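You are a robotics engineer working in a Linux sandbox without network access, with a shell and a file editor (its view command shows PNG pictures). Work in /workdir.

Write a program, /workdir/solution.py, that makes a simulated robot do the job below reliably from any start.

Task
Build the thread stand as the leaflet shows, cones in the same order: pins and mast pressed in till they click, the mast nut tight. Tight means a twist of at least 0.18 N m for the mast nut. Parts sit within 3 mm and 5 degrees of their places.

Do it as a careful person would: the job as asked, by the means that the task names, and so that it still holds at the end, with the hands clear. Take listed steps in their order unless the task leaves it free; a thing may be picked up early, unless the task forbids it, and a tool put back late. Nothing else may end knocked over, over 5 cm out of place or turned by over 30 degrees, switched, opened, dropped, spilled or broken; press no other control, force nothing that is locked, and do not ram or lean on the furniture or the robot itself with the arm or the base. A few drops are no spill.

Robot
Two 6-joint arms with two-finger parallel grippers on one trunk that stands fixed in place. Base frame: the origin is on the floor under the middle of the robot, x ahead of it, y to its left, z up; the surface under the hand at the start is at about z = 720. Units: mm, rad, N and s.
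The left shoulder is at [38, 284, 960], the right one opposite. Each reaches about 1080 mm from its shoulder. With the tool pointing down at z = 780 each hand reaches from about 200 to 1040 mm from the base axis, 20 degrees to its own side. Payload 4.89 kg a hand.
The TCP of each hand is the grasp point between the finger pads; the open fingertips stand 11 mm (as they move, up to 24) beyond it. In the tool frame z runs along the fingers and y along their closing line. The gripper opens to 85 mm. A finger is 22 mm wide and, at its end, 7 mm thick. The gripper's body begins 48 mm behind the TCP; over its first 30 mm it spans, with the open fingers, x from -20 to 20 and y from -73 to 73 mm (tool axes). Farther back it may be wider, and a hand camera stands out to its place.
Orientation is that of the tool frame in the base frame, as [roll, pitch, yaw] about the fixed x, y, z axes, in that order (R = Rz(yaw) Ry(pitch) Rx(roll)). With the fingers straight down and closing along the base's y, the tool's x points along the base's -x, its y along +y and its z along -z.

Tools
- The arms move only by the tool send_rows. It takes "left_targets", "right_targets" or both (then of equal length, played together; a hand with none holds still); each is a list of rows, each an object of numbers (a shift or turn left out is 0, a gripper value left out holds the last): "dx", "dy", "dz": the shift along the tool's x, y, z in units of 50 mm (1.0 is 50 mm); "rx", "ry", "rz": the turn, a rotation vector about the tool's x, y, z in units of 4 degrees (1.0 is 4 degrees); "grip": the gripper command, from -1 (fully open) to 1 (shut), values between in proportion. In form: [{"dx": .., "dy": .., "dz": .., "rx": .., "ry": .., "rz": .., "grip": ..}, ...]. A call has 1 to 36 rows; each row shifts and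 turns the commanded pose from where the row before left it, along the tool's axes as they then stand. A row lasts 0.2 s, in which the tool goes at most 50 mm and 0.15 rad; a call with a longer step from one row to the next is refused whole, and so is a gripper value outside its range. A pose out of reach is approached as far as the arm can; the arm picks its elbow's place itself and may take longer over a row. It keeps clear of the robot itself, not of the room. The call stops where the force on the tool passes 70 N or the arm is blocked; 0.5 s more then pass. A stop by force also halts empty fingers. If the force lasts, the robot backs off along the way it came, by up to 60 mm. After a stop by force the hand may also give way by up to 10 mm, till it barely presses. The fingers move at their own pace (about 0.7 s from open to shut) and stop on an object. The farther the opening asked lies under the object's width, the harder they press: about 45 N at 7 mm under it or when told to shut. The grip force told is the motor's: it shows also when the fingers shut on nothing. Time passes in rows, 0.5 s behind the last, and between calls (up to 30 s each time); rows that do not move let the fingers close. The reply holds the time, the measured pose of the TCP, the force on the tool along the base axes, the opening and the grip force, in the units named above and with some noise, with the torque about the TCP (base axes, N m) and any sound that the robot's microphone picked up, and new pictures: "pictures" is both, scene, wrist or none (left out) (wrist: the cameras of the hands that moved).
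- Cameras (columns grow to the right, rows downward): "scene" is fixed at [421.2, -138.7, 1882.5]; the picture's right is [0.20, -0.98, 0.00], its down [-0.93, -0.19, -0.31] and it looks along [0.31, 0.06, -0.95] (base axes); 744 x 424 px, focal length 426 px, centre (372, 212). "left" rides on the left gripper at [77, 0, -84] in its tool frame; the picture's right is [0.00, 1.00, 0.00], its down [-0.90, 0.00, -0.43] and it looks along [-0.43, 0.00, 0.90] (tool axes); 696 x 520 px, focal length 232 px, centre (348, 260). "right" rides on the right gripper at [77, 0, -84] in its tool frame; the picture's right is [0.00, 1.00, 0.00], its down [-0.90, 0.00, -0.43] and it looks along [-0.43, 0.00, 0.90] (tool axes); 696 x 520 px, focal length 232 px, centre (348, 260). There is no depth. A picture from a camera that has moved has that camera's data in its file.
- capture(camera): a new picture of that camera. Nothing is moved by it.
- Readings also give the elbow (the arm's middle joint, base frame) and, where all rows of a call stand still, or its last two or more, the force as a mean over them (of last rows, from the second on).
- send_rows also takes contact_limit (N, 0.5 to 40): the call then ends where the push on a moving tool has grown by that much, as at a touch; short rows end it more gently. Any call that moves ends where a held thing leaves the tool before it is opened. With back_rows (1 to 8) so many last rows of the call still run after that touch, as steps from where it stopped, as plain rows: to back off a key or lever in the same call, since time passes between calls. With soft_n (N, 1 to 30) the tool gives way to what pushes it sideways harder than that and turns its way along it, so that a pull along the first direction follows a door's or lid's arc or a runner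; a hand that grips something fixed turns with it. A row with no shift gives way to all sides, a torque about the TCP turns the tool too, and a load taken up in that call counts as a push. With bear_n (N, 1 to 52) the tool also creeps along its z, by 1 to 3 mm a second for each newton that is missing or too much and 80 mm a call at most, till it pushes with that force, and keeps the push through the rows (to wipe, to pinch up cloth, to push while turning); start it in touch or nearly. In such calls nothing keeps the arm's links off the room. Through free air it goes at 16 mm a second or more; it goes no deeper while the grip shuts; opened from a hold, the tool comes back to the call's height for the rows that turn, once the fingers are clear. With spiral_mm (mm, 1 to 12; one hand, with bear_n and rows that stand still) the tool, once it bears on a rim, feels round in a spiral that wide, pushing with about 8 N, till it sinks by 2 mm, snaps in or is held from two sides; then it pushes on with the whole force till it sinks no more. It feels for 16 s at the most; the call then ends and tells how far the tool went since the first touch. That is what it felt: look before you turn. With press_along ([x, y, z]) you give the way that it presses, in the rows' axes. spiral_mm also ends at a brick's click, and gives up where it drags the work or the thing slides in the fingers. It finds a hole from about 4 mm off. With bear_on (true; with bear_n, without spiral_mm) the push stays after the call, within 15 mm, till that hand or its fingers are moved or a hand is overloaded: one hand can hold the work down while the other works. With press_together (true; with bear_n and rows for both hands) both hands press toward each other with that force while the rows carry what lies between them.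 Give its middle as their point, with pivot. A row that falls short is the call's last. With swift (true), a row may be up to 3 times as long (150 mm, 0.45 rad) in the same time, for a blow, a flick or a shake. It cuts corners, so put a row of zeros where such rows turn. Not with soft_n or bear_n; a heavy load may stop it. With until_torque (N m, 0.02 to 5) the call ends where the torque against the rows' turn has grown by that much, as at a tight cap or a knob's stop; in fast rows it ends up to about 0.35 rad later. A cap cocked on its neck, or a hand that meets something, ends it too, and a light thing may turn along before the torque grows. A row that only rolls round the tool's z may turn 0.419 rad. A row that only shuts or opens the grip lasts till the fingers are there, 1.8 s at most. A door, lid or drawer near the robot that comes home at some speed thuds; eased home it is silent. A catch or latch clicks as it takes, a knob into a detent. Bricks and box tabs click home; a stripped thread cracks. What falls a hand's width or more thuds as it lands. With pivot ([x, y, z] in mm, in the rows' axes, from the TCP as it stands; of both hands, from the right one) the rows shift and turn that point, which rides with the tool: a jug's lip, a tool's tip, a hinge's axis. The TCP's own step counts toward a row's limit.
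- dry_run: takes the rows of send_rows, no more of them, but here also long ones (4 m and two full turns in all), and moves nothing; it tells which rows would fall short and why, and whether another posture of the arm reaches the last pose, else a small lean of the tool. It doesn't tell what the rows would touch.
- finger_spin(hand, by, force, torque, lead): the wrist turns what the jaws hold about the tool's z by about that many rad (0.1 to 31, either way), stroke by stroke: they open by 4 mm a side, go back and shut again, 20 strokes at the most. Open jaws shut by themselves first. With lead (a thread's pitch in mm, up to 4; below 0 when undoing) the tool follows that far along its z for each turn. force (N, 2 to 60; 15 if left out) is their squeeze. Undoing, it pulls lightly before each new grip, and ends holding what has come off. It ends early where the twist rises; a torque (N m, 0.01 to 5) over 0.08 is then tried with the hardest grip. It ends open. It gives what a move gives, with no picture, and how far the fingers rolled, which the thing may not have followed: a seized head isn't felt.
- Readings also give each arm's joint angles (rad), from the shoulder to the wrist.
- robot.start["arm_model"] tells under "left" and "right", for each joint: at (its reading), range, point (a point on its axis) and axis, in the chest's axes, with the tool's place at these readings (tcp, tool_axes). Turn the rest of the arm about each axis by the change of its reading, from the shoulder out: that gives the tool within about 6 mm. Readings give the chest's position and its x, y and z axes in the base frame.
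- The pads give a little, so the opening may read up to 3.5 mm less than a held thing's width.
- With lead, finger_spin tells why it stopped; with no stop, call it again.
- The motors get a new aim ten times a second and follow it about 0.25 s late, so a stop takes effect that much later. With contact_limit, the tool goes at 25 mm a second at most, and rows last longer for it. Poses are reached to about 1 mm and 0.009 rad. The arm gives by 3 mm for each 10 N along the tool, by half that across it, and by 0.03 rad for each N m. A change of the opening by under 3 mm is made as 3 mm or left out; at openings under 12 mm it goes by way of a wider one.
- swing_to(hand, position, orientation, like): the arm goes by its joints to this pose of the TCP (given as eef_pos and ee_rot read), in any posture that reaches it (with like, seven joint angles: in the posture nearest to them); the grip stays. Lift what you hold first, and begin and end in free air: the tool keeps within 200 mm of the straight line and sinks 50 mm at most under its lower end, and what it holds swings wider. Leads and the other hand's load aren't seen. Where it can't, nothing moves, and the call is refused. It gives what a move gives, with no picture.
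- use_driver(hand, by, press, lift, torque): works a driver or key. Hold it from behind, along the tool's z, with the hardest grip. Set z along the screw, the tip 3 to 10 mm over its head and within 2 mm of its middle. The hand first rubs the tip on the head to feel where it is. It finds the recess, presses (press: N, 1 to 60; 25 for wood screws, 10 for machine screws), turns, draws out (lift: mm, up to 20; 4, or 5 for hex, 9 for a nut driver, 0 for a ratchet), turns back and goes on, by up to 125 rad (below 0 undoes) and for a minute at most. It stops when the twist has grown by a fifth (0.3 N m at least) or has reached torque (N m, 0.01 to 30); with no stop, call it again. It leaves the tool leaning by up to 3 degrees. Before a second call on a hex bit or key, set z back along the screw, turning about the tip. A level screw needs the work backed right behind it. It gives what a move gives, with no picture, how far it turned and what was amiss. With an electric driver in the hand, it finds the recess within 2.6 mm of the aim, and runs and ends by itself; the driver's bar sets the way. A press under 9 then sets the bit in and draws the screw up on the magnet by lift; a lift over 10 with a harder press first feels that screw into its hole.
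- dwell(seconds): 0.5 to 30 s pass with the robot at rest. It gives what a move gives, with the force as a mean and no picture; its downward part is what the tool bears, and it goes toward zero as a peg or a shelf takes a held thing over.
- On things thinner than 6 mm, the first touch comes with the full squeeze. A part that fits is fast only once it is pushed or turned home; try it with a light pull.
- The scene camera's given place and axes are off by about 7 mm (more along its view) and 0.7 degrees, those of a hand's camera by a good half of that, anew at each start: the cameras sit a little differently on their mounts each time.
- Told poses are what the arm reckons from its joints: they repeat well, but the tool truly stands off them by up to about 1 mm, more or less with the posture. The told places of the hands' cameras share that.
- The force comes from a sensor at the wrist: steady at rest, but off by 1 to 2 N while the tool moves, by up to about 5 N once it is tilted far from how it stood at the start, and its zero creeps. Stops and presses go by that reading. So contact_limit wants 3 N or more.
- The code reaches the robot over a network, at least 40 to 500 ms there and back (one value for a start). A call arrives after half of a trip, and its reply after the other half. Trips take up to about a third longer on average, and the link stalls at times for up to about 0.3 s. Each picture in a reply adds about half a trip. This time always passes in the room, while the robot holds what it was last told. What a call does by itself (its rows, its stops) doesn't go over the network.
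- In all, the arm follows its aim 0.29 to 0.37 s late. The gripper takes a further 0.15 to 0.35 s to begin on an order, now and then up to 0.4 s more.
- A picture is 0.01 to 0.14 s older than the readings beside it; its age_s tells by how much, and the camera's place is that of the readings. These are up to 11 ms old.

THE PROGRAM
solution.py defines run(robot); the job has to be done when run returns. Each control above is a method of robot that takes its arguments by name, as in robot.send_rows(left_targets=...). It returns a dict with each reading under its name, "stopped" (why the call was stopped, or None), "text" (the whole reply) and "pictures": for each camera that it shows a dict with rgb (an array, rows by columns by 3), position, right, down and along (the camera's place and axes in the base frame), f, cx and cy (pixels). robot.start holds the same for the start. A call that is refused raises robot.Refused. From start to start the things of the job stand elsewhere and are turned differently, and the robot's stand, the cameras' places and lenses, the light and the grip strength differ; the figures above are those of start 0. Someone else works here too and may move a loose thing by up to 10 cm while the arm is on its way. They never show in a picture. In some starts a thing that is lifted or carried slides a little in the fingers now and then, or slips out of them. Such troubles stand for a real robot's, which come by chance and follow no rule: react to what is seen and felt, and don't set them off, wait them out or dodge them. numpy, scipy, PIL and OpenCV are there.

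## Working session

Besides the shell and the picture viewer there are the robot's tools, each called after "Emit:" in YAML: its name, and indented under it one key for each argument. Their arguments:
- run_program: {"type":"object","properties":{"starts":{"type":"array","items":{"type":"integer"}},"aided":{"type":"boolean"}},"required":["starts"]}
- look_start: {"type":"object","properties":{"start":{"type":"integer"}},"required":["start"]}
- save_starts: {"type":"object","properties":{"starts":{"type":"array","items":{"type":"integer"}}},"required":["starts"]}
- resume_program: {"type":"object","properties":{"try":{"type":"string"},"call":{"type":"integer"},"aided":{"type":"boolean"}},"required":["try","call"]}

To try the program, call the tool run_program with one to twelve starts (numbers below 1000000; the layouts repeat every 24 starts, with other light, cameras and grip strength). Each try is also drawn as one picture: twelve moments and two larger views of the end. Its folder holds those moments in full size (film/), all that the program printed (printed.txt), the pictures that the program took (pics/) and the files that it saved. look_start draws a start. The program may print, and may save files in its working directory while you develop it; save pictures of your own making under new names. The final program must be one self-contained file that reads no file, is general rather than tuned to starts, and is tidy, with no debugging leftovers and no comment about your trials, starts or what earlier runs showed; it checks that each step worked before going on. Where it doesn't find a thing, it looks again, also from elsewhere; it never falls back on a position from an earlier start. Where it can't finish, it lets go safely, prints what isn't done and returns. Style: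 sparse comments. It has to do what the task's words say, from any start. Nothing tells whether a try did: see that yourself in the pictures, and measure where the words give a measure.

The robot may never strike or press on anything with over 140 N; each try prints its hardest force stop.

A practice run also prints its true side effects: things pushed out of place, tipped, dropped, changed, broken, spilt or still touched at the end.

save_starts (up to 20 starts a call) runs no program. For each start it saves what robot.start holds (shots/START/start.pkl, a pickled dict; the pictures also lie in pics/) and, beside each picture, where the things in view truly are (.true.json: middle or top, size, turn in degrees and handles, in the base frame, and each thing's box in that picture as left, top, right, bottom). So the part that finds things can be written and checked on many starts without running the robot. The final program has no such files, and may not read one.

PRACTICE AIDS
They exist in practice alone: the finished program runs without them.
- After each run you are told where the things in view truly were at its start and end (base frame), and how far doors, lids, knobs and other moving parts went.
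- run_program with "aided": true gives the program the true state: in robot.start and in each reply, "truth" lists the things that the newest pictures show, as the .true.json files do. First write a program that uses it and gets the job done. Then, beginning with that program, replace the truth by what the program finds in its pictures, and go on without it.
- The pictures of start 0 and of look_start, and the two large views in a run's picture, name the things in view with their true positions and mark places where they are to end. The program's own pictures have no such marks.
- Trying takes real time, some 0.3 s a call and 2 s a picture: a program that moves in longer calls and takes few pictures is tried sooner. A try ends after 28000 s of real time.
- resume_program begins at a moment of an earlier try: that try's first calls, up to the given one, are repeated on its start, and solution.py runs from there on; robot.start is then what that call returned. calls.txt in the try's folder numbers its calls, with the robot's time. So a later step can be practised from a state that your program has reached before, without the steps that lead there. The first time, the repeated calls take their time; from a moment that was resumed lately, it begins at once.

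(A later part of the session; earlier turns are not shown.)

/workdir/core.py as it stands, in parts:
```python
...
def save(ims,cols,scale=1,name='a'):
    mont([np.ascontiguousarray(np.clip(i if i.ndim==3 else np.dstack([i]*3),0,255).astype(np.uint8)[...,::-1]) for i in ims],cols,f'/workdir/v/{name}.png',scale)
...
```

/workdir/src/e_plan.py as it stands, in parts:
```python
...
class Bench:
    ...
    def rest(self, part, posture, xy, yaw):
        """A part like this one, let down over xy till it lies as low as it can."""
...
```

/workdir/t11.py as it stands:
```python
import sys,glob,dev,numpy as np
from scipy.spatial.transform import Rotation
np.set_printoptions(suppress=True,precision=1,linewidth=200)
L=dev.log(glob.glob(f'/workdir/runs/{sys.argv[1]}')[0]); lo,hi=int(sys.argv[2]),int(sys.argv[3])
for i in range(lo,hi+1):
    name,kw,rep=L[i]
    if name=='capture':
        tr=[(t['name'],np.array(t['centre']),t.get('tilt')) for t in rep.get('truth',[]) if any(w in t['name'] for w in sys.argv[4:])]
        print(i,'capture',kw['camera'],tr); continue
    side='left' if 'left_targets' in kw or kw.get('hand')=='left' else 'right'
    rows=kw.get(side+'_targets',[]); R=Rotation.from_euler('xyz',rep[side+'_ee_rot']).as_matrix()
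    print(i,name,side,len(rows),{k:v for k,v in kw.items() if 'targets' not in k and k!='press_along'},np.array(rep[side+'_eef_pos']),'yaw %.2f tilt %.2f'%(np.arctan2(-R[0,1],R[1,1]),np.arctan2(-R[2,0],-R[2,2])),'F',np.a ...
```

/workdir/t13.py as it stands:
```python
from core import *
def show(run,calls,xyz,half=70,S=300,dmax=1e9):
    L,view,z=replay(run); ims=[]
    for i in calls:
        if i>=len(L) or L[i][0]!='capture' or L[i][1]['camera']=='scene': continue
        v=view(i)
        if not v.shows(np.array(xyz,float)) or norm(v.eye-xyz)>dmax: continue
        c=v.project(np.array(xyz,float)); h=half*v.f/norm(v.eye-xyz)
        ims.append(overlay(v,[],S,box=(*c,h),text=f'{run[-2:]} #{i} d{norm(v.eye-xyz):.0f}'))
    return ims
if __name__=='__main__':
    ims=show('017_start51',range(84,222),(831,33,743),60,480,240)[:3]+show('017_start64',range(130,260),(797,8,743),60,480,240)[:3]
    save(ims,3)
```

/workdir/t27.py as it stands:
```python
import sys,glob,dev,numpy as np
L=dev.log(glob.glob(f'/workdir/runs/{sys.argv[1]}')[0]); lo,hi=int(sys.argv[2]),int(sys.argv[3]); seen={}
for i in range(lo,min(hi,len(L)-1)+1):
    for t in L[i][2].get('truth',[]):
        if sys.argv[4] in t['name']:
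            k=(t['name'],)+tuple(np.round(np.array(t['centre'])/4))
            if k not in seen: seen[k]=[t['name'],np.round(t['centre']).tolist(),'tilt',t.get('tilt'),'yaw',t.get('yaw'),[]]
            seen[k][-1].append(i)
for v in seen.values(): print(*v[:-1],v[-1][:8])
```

View /workdir/v/a.png

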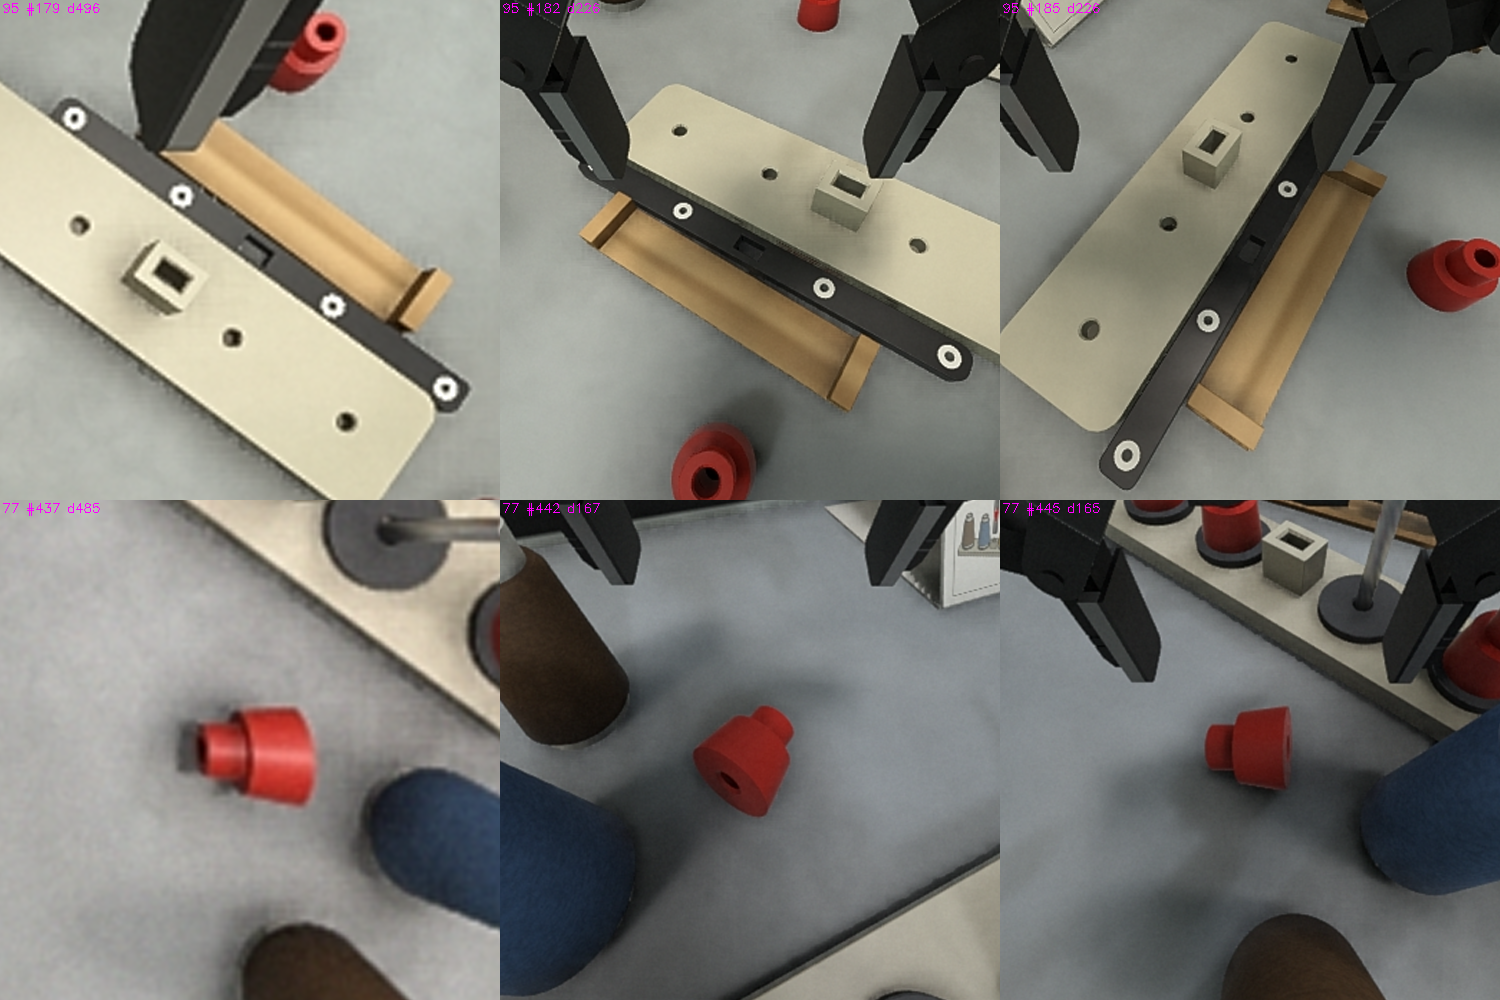

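```bash
cd /workdir
python t11.py 019_start83 186 199 pad | cut -c1-230;  python t11.py 019_start83 224 232 pad | cut -c1-230; python t27.py 019_start83 70 348 holder; grep -n "" runs/019_start83/notes.txt | grep -B6 -A3 "did not close" | cut -c1-200
```

```text
186 send_rows right 14 {} [795.6  26.  889.8] yaw 0.75 tilt -0.01 F [-0.6  0.  -0.3] w 49.0 2.9  []
187 capture right [('felt pad', array([ 797., -164.,  741.]), 0), ('felt pad', array([796.,  26., 876.]), 1), ('felt pad', array([ 767., -298.,  741.]), 0), ('felt pad', array([ 811., -377.,  741.]), 0)]
188 send_rows right 2 {} [797.   28.  847.5] yaw 0.75 tilt -0.01 F [-0.1 -0.2  0. ] w 49.0 3.2  []
189 capture right [('felt pad', array([ 797., -164.,  741.]), 0), ('felt pad', array([798.,  28., 834.]), 0), ('felt pad', array([ 767., -298.,  741.]), 0), ('felt pad', array([ 811., -377.,  741.]), 0)]
190 send_rows right 1 {} [797.   28.  847.5] yaw 0.75 tilt -0.01 F [-0.5 -0.1 -0.1] w 49.0 3.2  []
191 send_rows right 1 {'contact_limit': 5} [796.5  27.7 838.6] yaw 0.75 tilt -0.01 F [-0.4  0.2 -0.1] w 49.0 3.2  []
192 send_rows right 1 {} [796.1  28.9 838.5] yaw 0.75 tilt -0.01 F [-0.1  0.2 -0.2] w 49.0 3.1  []
193 send_rows right 1 {} [796.1  28.9 838.5] yaw 0.75 tilt -0.01 F [0.1 0.1 0. ] w 49.0 3.0  []
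194 send_rows right 1 {} [796.1  28.9 838.5] yaw 0.75 tilt -0.01 F [ 0.   0.3 -0.1] w 49.0 3.0  []
195 send_rows right 1 {} [795.4  27.5 838.7] yaw 0.75 tilt -0.01 F [-0.6  0.1 -0.2] w 49.0 3.1  []
196 send_rows right 2 {'contact_limit': 5} [796.4  27.4 767.2] yaw 0.75 tilt -0.01 F [-0.2 -1.1  2.3] w 49.0 2.5 ght hand): the held thing left the tool; the commanded pose  []
197 send_rows right 8 {} [795.5 -81.4 890.9] yaw 0.85 tilt 0.00 F [-0.3 -0.1 -0.2] w 49.0 2.3  []
198 capture right [('felt pad', array([ 797., -164.,  741.]), 0), ('felt pad', array([796., -82., 878.]), 0), ('felt pad', array([ 767., -298.,  741.]), 0), ('felt pad', array([ 811., -377.,  741.]), 0)]
199 send_rows right 2 {} [796.1 -82.9 848.3] yaw 0.85 tilt -0.00 F [-0.4 -0.1  0.2] w 49.0 2.2  []
224 send_rows right 1 {} [796.4  26.4 838.2] yaw -0.92 tilt -0.00 F [-0.7  0.1 -0.1] w 47.3 5.5  []
225 send_rows right 1 {} [797.   25.5 838.4] yaw -0.92 tilt -0.00 F [-0.9  0.2  0. ] w 47.3 5.3  []
226 send_rows right 2 {'contact_limit': 5} [796.4  25.5 828.8] yaw -0.92 tilt -0.00 F [-0.1 -0.1  0.1] w 47.3 5.5 ght hand): the force on the tool changed by as much as was a []
227 send_rows right 3 {'bear_n': 9, 'spiral_mm': 5} [796.3  25.9 767.2] yaw -0.92 tilt -0.00 F [-0.1 -0.2  2. ] w 47.3 4.9 ght hand): it sank and bears again, or is held from two side []
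228 send_rows right 1 {'contact_limit': 5} [796.3  26.  767.3] yaw -0.92 tilt -0.00 F [-0.4  0.3  1.4] w 47.3 5.9 ght hand): the force on the tool changed by as much as was a []
229 send_rows right 1 {} [796.2  26.  767.3] yaw -0.92 tilt -0.00 F [-0.2 -0.1  0.2] w 68.3 0.1  []
230 send_rows right 1 {} [796.5  25.9 797.2] yaw -0.92 tilt 0.00 F [-0.1  0.   0.3] w 68.3 0.0  []
231 capture right [('felt pad', array([ 797., -164.,  741.]), 0), ('felt pad', array([797., -85., 741.]), 0), ('felt pad', array([797.,  25., 741.]), 0), ('felt pad', array([ 811., -377.,  741.]), 0)]
232 send_rows right 12 {} [ 808.6 -375.7  887.4] yaw -0.15 tilt 0.17 F [-0.1  0.4  0.5] w 68.3 0.0  []
cone holder [659.0, 107.0, 740.0] tilt 0 yaw -177.0 [70, 71, 72, 73, 74, 75, 76, 77]
cone holder [584.0, 149.0, 740.0] tilt 0 yaw 87.0 [70, 71, 72, 73, 74, 75, 76, 77]
cone holder [771.0, 389.0, 740.0] tilt 0 yaw 86.0 [70, 71, 72, 73, 74, 75, 76, 77]
cone holder [683.0, 217.0, 740.0] tilt 0 yaw 124.0 [70, 71, 72, 73, 74, 75, 76, 77]
cone holder [683.0, 217.0, 759.0] tilt 0 yaw 124.0 [266]
cone holder [795.0, 105.0, 890.0] tilt 0 yaw 107.0 [267, 268]
cone holder [815.0, 148.0, 850.0] tilt 0 yaw 107.0 [269, 270]
cone holder [798.0, 106.0, 850.0] tilt 0 yaw 107.0 [271]
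cone holder [798.0, 106.0, 841.0] tilt 0 yaw 107.0 [272, 273, 275, 276]
cone holder [797.0, 106.0, 841.0] tilt 0 yaw 107.0 [274]
cone holder [798.0, 105.0, 765.0] tilt 0 yaw 107.0 [277, 278, 279, 280, 281, 282, 283, 284]
cone holder [551.0, 108.0, 740.0] tilt 0 yaw 87.0 [291, 292, 293, 294, 295, 296, 297, 298]
81:277 t450 lower [ 1.1 -0.1 -0.4] [0.5 0.1 3. ] False
82:281 t454 verify holder [0.8 1.6 0. ] 0.00 0.74
83:281 t454 ==== holder 0.00 0.02 right [584.3 149.7 768.9   0.6   0. ] [ 797.8 -164.5  793.9    0.3    0. ]
84:287 t468 locate holder [-1.9 -0.3  0. ] 0.00 0.97
85:289 t469 locate holder [-0.6  0.1  0. ] 0.00 0.99
86:293 t476 grasp holder right [581.8 149.4 768.9   0.6   0. ] [ 0.3 -0.1  0.1] 10.90 0.10 [-0.1  0.3  0.3]
87:295 t479 TROUBLE the fingers did not close on the holder
88:337 t544 guesses holder [(array([552., 109., 739.]), 2.36), (array([796.,  27., 764.]), 0.28), (array([796., -83., 764.]), 0.28), (array([ 796., -163.,  764.]), 0.28)]
89:348 t577 recognised holder [552.1 109.  739.2] [0.0, 0.0, 1.0] 0.89 False
90:348 t577 stock [('base', array([796., -28.])), ('mast', array([ 941., -409.])), ('holder', array([772., 390.])), ('holder', array([660., 108.])), ('brown cone', array([1075.,  333.])), ('blue cone'
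```

```bash
cd /workdir && grep -B5 -A1 "did not close" runs/019_start92/notes.txt | cut -c1-200; python t11.py 019_start92 202 207 | cut -c1-200; awk '$1>=375 && $1<=475' runs/019_start87/notes.txt | grep -v stock | cut -c1-200; python t27.py 019_start87 380 470 yellow
```

```text
194 t306 verify pad [ 0.  -0.3  0. ] 0.00 0.88
194 t306 ==== pad 1.12 4.29 right [ 736.8 -227.9  754.8    0.1    0. ] [797.6 -35.5 758.8   0.9   0. ]
196 t310 locate pad [-0.6 -0.   0. ] 0.00 1.00
198 t312 locate pad [0.1 0.2 0. ] 0.00 0.78
205 t323 grasp pad right [ 736.3 -227.8  754.8    0.1    0. ] [-0.8 -0.1 -0. ] 58.00 0.80 [ 0.4 -0.2  1.1]
207 t325 TROUBLE the fingers did not close on the pad
248 t386 guesses pad [(array([ 736., -228.,  741.]), 1.03), (array([798., 154., 741.]), 0.2), (array([798.,  74., 741.]), 0.2), (array([798., -36., 741.]), 0.2)]
202 dwell right 0 {'seconds': 0.5} [ 735.7 -227.9  755.5] yaw 0.07 tilt -0.00 F [0.6 0.1 1.8] w 43.6 15.6  []
203 dwell right 0 {'seconds': 0.5} [ 735.6 -227.9  754.6] yaw 0.07 tilt -0.00 F [ 0.1 -0.1  0.8] w 49.1 3.8  []
204 dwell right 0 {'seconds': 0.5} [ 735.6 -227.9  754.6] yaw 0.07 tilt -0.00 F [ 0.2 -0.2  0.8] w 50.8 3.1  []
205 dwell right 0 {'seconds': 0.5} [ 735.5 -227.9  754.8] yaw 0.07 tilt -0.00 F [ 0.4 -0.2  1.1] w 58.0 0.8  []
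206 send_rows right 1 {} [ 735.6 -228.   754.2] yaw 0.07 tilt -0.00 F [0.2 0.1 1. ] w 68.0 0.1  []
207 send_rows right 2 {} [ 736.3 -228.1  824.8] yaw 0.07 tilt -0.00 F [0.7 0.1 0. ] w 68.0 0.0  []
375 t590 verify blue cone [ 0.4 -0.1  0. ] 0.00 0.97
375 t590 ==== cone 0.35 0.36 left [846.  309.2 847.    0.1   0.2] [795.4 -85.4 872.   -0.4   0.2]
378 t595 locate yellow cone [ 0.1 -0.3  0. ] 0.00 1.00
380 t596 locate yellow cone [0.2 0.3 0. ] 0.00 1.00
384 t603 grasp yellow cone left [846.3 309.2 847.    0.1   0.2] [ 0.2 -0.3  0. ] 28.30 44.20 [ 0.3  0.3 -0.3]
387 t608 locate base [-0.1  0.2  0. ] 0.04 0.86
389 t610 locate base [-0.1 -0.2  0. ] 0.04 0.88
393 t617 lower [ 0.5 -0.   6.3] [0.4 0.1 0.6] False
394 t634 spiral [-1.9, -3.4, -0.4] [1.7 3.7 7. ] None False
396 t637 lower [-0.4 -3.1  5.8] [0.9 2.5 1.2] False
397 t638 TROUBLE the yellow cone stuck 6 mm over its place
399 t641 locate base [-0.1 -0.2  0. ] -0.05 0.84
401 t642 locate base [0.2 0.2 0. ] 0.05 0.78
405 t650 lower [ 0.3 -1.9  5.8] [ 0.2  0.6 -0.3] False
406 t667 spiral [4.9, -0.3, -0.1] [-4.3  3.3  8.2] None False
409 t670 lower [ 4.4 -3.2  5.9] [-1.8  0.4  1.2] False
410 t671 TROUBLE the yellow cone stuck 6 mm over its place
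412 t675 locate base [-0.1  0.3  0. ] -0.07 0.83
414 t677 locate base [ 0.3 -0.1  0. ] -0.00 0.83
418 t683 lower [-0.8 -0.5 29.5] [0.3 0.3 0.7] False
419 t694 spiral [-0.3, 3.3, -24.5] [0.8 0.1 2.3] stopped in row 3 (left hand): it sank and bears again, or is held from False
421 t696 lower [1.  2.7 5.1] [0.2 0.1 1.2] False
422 t697 TROUBLE the yellow cone stuck 5 mm over its place
425 t704 lower [ 0.1 -1.1  5.9] [0.3 0.3 0.5] False
467 t764 ==== cone 0.00 0.13 right [547.6 -10.  845.4   0.5   0. ] [797.5 -84.3 870.4   1.5   0. ]
471 t774 locate yellow cone [-3.2  1.3  0. ] 0.00 0.98
473 t776 locate yellow cone [ 0. -0.  0.] 0.00 1.00
yellow thread cone [848.0, 311.0, 778.0] tilt 0 yaw -71.0 [380, 381, 382, 383, 384]
yellow thread cone [847.0, 310.0, 798.0] tilt 1 yaw -71.0 [385]
yellow thread cone [796.0, -86.0, 977.0] tilt 1 yaw -97.0 [386, 387]
yellow thread cone [798.0, -85.0, 889.0] tilt 1 yaw -97.0 [388, 389, 390]
yellow thread cone [798.0, -85.0, 875.0] tilt 1 yaw -98.0 [391]
yellow thread cone [797.0, -86.0, 872.0] tilt 1 yaw -98.0 [392, 403, 416]
yellow thread cone [797.0, -86.0, 803.0] tilt 1 yaw -98.0 [393, 395, 396]
yellow thread cone [796.0, -89.0, 802.0] tilt 1 yaw -96.0 [394]
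yellow thread cone [794.0, -91.0, 882.0] tilt 1 yaw -96.0 [397]
yellow thread cone [797.0, -86.0, 922.0] tilt 1 yaw -145.0 [398, 399, 412]
yellow thread cone [797.0, -86.0, 883.0] tilt 1 yaw -145.0 [400, 413, 414, 415]
yellow thread cone [797.0, -86.0, 882.0] tilt 1 yaw -145.0 [401, 402]
yellow thread cone [799.0, -86.0, 874.0] tilt 1 yaw -145.0 [404]
yellow thread cone [798.0, -86.0, 803.0] tilt 0 yaw -145.0 [405, 407, 408, 409]
yellow thread cone [801.0, -85.0, 803.0] tilt 2 yaw -145.0 [406]
yellow thread cone [804.0, -86.0, 882.0] tilt 2 yaw -145.0 [410]
yellow thread cone [796.0, -86.0, 923.0] tilt 1 yaw -62.0 [411]
yellow thread cone [792.0, -87.0, 874.0] tilt 1 yaw -62.0 [417]
yellow thread cone [793.0, -87.0, 827.0] tilt 1 yaw -62.0 [418]
yellow thread cone [795.0, -84.0, 803.0] tilt 0 yaw -61.0 [419, 420, 421]
yellow thread cone [795.0, -83.0, 882.0] tilt 1 yaw -61.0 [422]
yellow thread cone [546.0, -8.0, 924.0] tilt 2 yaw -104.0 [423]
yellow thread cone [546.0, -9.0, 792.0] tilt 2 yaw -104.0 [424]
yellow thread cone [546.0, -9.0, 779.0] tilt 2 yaw -104.0 [425]
yellow thread cone [545.0, -8.0, 778.0] tilt 0 yaw -104.0 [426, 427, 428, 429, 430, 431, 432, 433]
```

```bash
cd /workdir && awk '$1>=500 && $1<=675' runs/019_start90/notes.txt | grep -v "stock\|locate base" | cut -c1-170; cat > t24.py <<'EOF'
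from t13 import *
ims=show('017_start51',range(84,222),(831,33,743),60,500,200)[:2]+show('017_start64',range(130,260),(786,-3,743),60,500,220)[:1]
ims+=show('019_start90',range(490,503),(953,-30,728),140,500,300)[:3]
save(ims,3)
EOF
python t24.py
```

```text
502 t937 recognised mast [952.9 -30.5 728.6] [0.46, 0.89, 0.0] 0.46 False
502 t937 ==== mast inf inf None None None
502 t937 aside mast [ 794.3 -400.   728.6] 12.99 right [947.  -42.1 747.4  -2.   -0.6] [ 689.3 -400.   747.4    0.    -0.6]
507 t955 locate mast [-3.7  1.7  0. ] -1.49 0.98
509 t958 locate mast [0.4 0.2 0. ] 0.06 0.97
513 t966 grasp mast right [945.  -40.8 747.4  -2.1  -0.6] [ 0.3 -0.4 -0.2] 18.00 37.90 [ 1.9 -1.1 -0.2]
517 t978 lower [ 0.4 -0.2 -0.3] [1.4 0.2 0.9] False
519 t980 ==== mast 1.24 2.20 right [ 621.3 -400.   747.4    0.     0.6] [782.5  71.1 911.6   3.1  -1. ]
522 t986 locate mast [ 2.3 -0.4  0. ] -0.39 0.86
524 t988 locate mast [ 1.2 -0.3  0. ] 0.04 0.83
528 t996 grasp mast right [ 624.8 -400.1  747.4   -0.     0.6] [-0.1 -0.1 -0.5] 18.00 37.60 [ 1.2  0.  -0.2]
533 t1009 under socket [0.  1.7 0. ] 1.00
537 t1016 lower [-0.3  1.6 24.2] [ 1.6 -1.   1.2] False
538 t1018 push [777.5  71.5 935.7] [ 2.  -0.3  1. ] False
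539 t1035 spiral [-5.1, 2.1, -1.0] [ 0.9 -4.1  7. ] None False
542 t1039 lower [-5.3  7.6 23.3] [ 0.8 -0.5  0.4] False
543 t1041 push [772.5  75.  934.8] [ 2.3 -0.9  0. ] False
544 t1043 TROUBLE the mast stuck 23 mm over its place
547 t1045 under socket [-0.1  0.7  0. ] 0.94
553 t1055 lower [-2.1  1.  23.3] [ 1.2 -1.3 -0.4] False
554 t1057 push [777.   71.2 935. ] [ 0.9 -1.1  1.2] False
556 t1076 spiral [-5.1, 1.3, -1.0] [ 0.4 -3.8  7.4] None False
558 t1078 lower [-7.2  4.7 22.2] [ 1.5 -1.6  0.2] False
559 t1081 push [771.2  73.2 933.9] [ 1.2 -0.2  0.6] False
560 t1082 TROUBLE the mast stuck 22 mm over its place
563 t1085 under socket [0.1 0.9 0. ] 0.81
567 t1092 lower [ 2.   0.7 22.8] [ 0.8 -1.2  0.5] False
568 t1094 push [781.4  70.2 934.5] [ 1.2 -0.1  0.3] False
569 t1112 spiral [-0.5, 5.1, -0.5] [-0.6 -3.1  7.2] None False
571 t1114 lower [ 1.9  6.6 21.9] [ 1.1 -3.   0.7] False
572 t1117 push [781.4  76.  933.6] [ 1.5 -1.7  0.1] False
573 t1118 TROUBLE the mast stuck 22 mm over its place
576 t1130 lower [-0.8  2.5  2.6] [1.2 0.2 0.7] False
619 t1206 ==== mast 0.86 9.69 right [ 624.7 -400.   747.9    0.     0.4] [780.   71.  908.6   3.1  -1.2]
623 t1216 locate mast [-0.9  2.1  0. ] 0.69 0.87
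625 t1218 locate mast [ 0.7 -0.   0. ] -0.05 0.85
629 t1227 grasp mast right [ 624.5 -399.   747.9    0.     0.4] [-1.7 -0.1 -0.4] 18.00 37.60 [-1.7  0.9  4. ]
634 t1239 under socket [ 0.6 -0.4  0. ] 1.00
641 t1249 lower [ 0.5 -0.6 24.8] [ 1.2 -0.5  0.6] False
642 t1252 push [779.9  70.7 935.3] [ 1.1 -0.7  0.9] False
643 t1269 spiral [-4.9, -1.1, -0.9] [ 2.1 -2.6  5.7] None False
646 t1273 lower [-5.8  0.5 21.9] [ 0.7 -1.  -0.8] False
647 t1276 push [774.4  70.5 914.3] [ 1.4 -0.7 -1.5] False
648 t1278 TROUBLE the mast stuck 4 mm over its place
651 t1280 under socket [ 0.6 -0.2  0. ] 1.00
656 t1289 lower [-0.2 -0.1 26.2] [ 0.6 -0.5 -0.1] False
657 t1291 push [775.   70.8 936.3] [ 2.3 -0.9  0.1] False
658 t1306 spiral [-3.0, 1.7, -23.5] [ 2.2 -0.2  0. ] stopped in row 3 (right hand): it sank and bears again, or is held fro False
659 t1308 lower [-8.6 -0.4  1.7] [ 1.7 -0.2  0.1] False
660 t1310 push [772.5  71.6 911.7] [ 3.4 -0.2  0.9] False
670 t1336 push [796.1  71.4 998.9] [-1.2  0.5  2.7] True
671 t1337 ==== guide 1.95 0.13 left [706.2  56.1 756.4  -1.6   0. ] [796.   71.  971.9  -1.6   0. ]
674 t1343 locate guide [-0.1  0.1  0. ] -0.04 1.00
```

View /workdir/v/a.png

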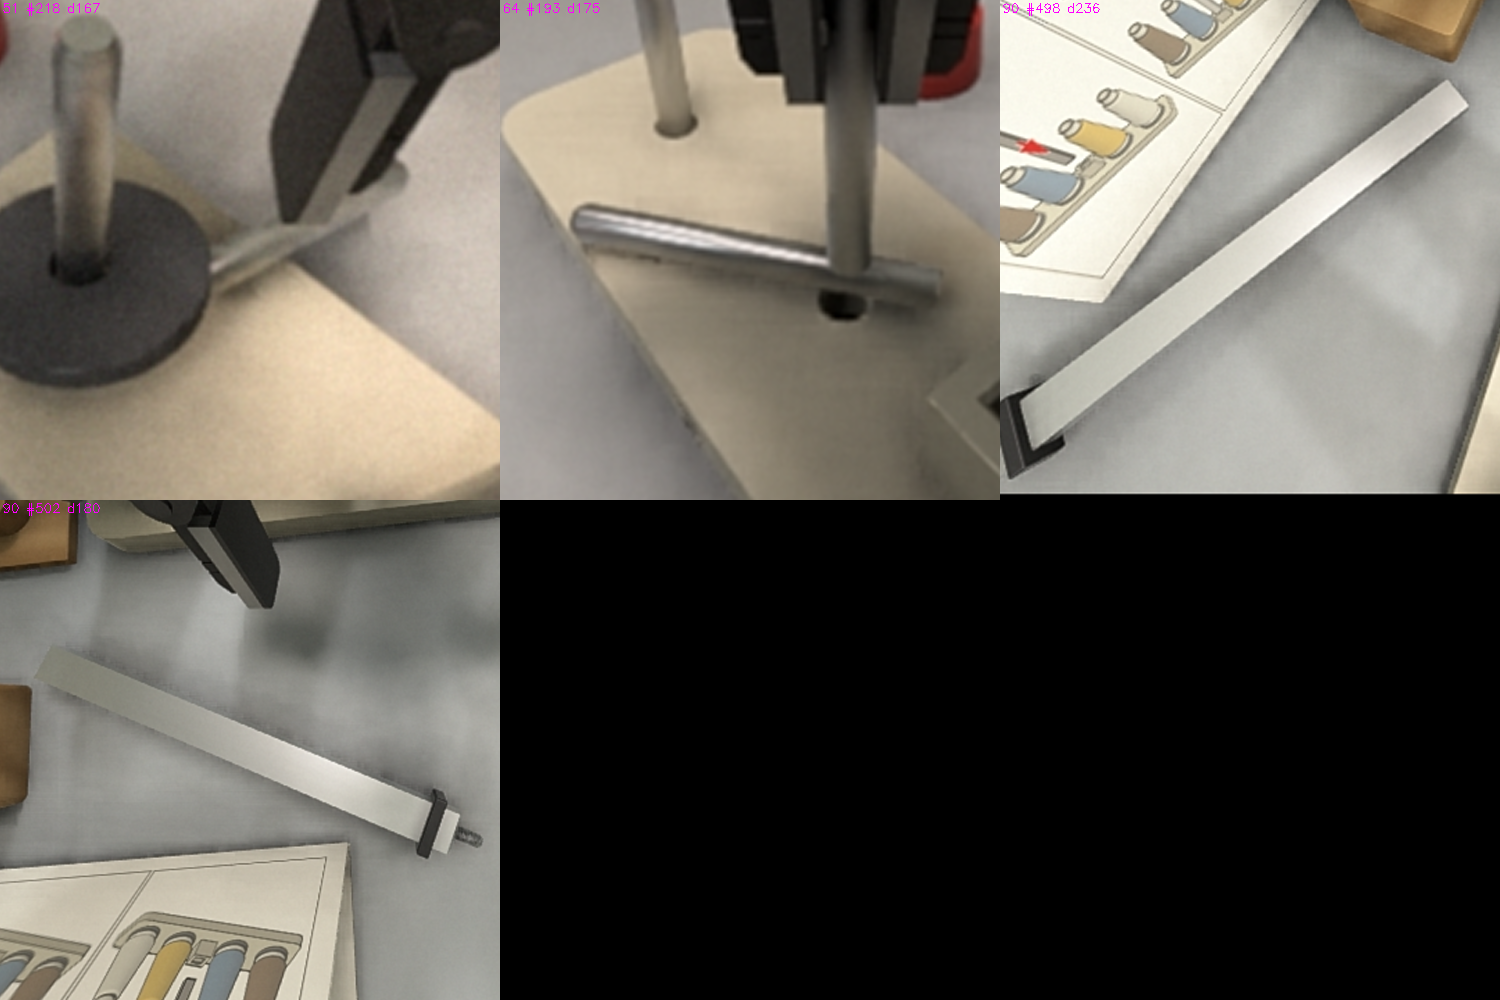

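```bash
cd /workdir && python t27.py 019_start90 453 662 mast | grep -v nut | cut -c1-110 | head -50; python t11.py 019_start90 528 537 | cut -c1-130
```

```text
528 dwell right 0 {'seconds': 0.5} [ 624.7 -400.2  746.9] yaw 0.00 tilt 0.61 F [ 1.2  0.  -0.2] w 18.0 37.6  []
529 send_rows right 2 {} [ 624.9 -400.   804.9] yaw 0.00 tilt 0.61 F [ 0.5 -0.6 -1.3] w 18.0 38.0  []
530 send_rows right 33 {} [ 774.9   72.6 1091.5] yaw -3.13 tilt -0.96 F [ 0.6 -0.9 -1.5] w 18.0 37.9  []
531 capture right []
532 send_rows right 5 {} [779.7  68.8 968.8] yaw -3.13 tilt -0.96 F [ 1.6  0.1 -1.9] w 18.0 38.3  []
533 capture right []
534 send_rows right 1 {} [779.6  70.7 969.8] yaw -3.13 tilt -0.96 F [ 1.3  0.  -1.3] w 18.0 37.6  []
535 send_rows right 1 {'contact_limit': 5} [779.3  70.5 942.5] yaw -3.13 tilt -0.96 F [ 1.4 -0.7 -1.2] w 18.0 37.7  []
536 send_rows right 1 {} [777.3  71.4 942.3] yaw -3.13 tilt -0.96 F [ 0.3 -0.5 -1.5] w 18.0 38.4  []
537 send_rows right 1 {'contact_limit': 5} [777.2  71.5 935.8] yaw -3.13 tilt -0.96 F [ 1.6 -1.   1.2] w 18.0 37.7 ght hand): the 
```

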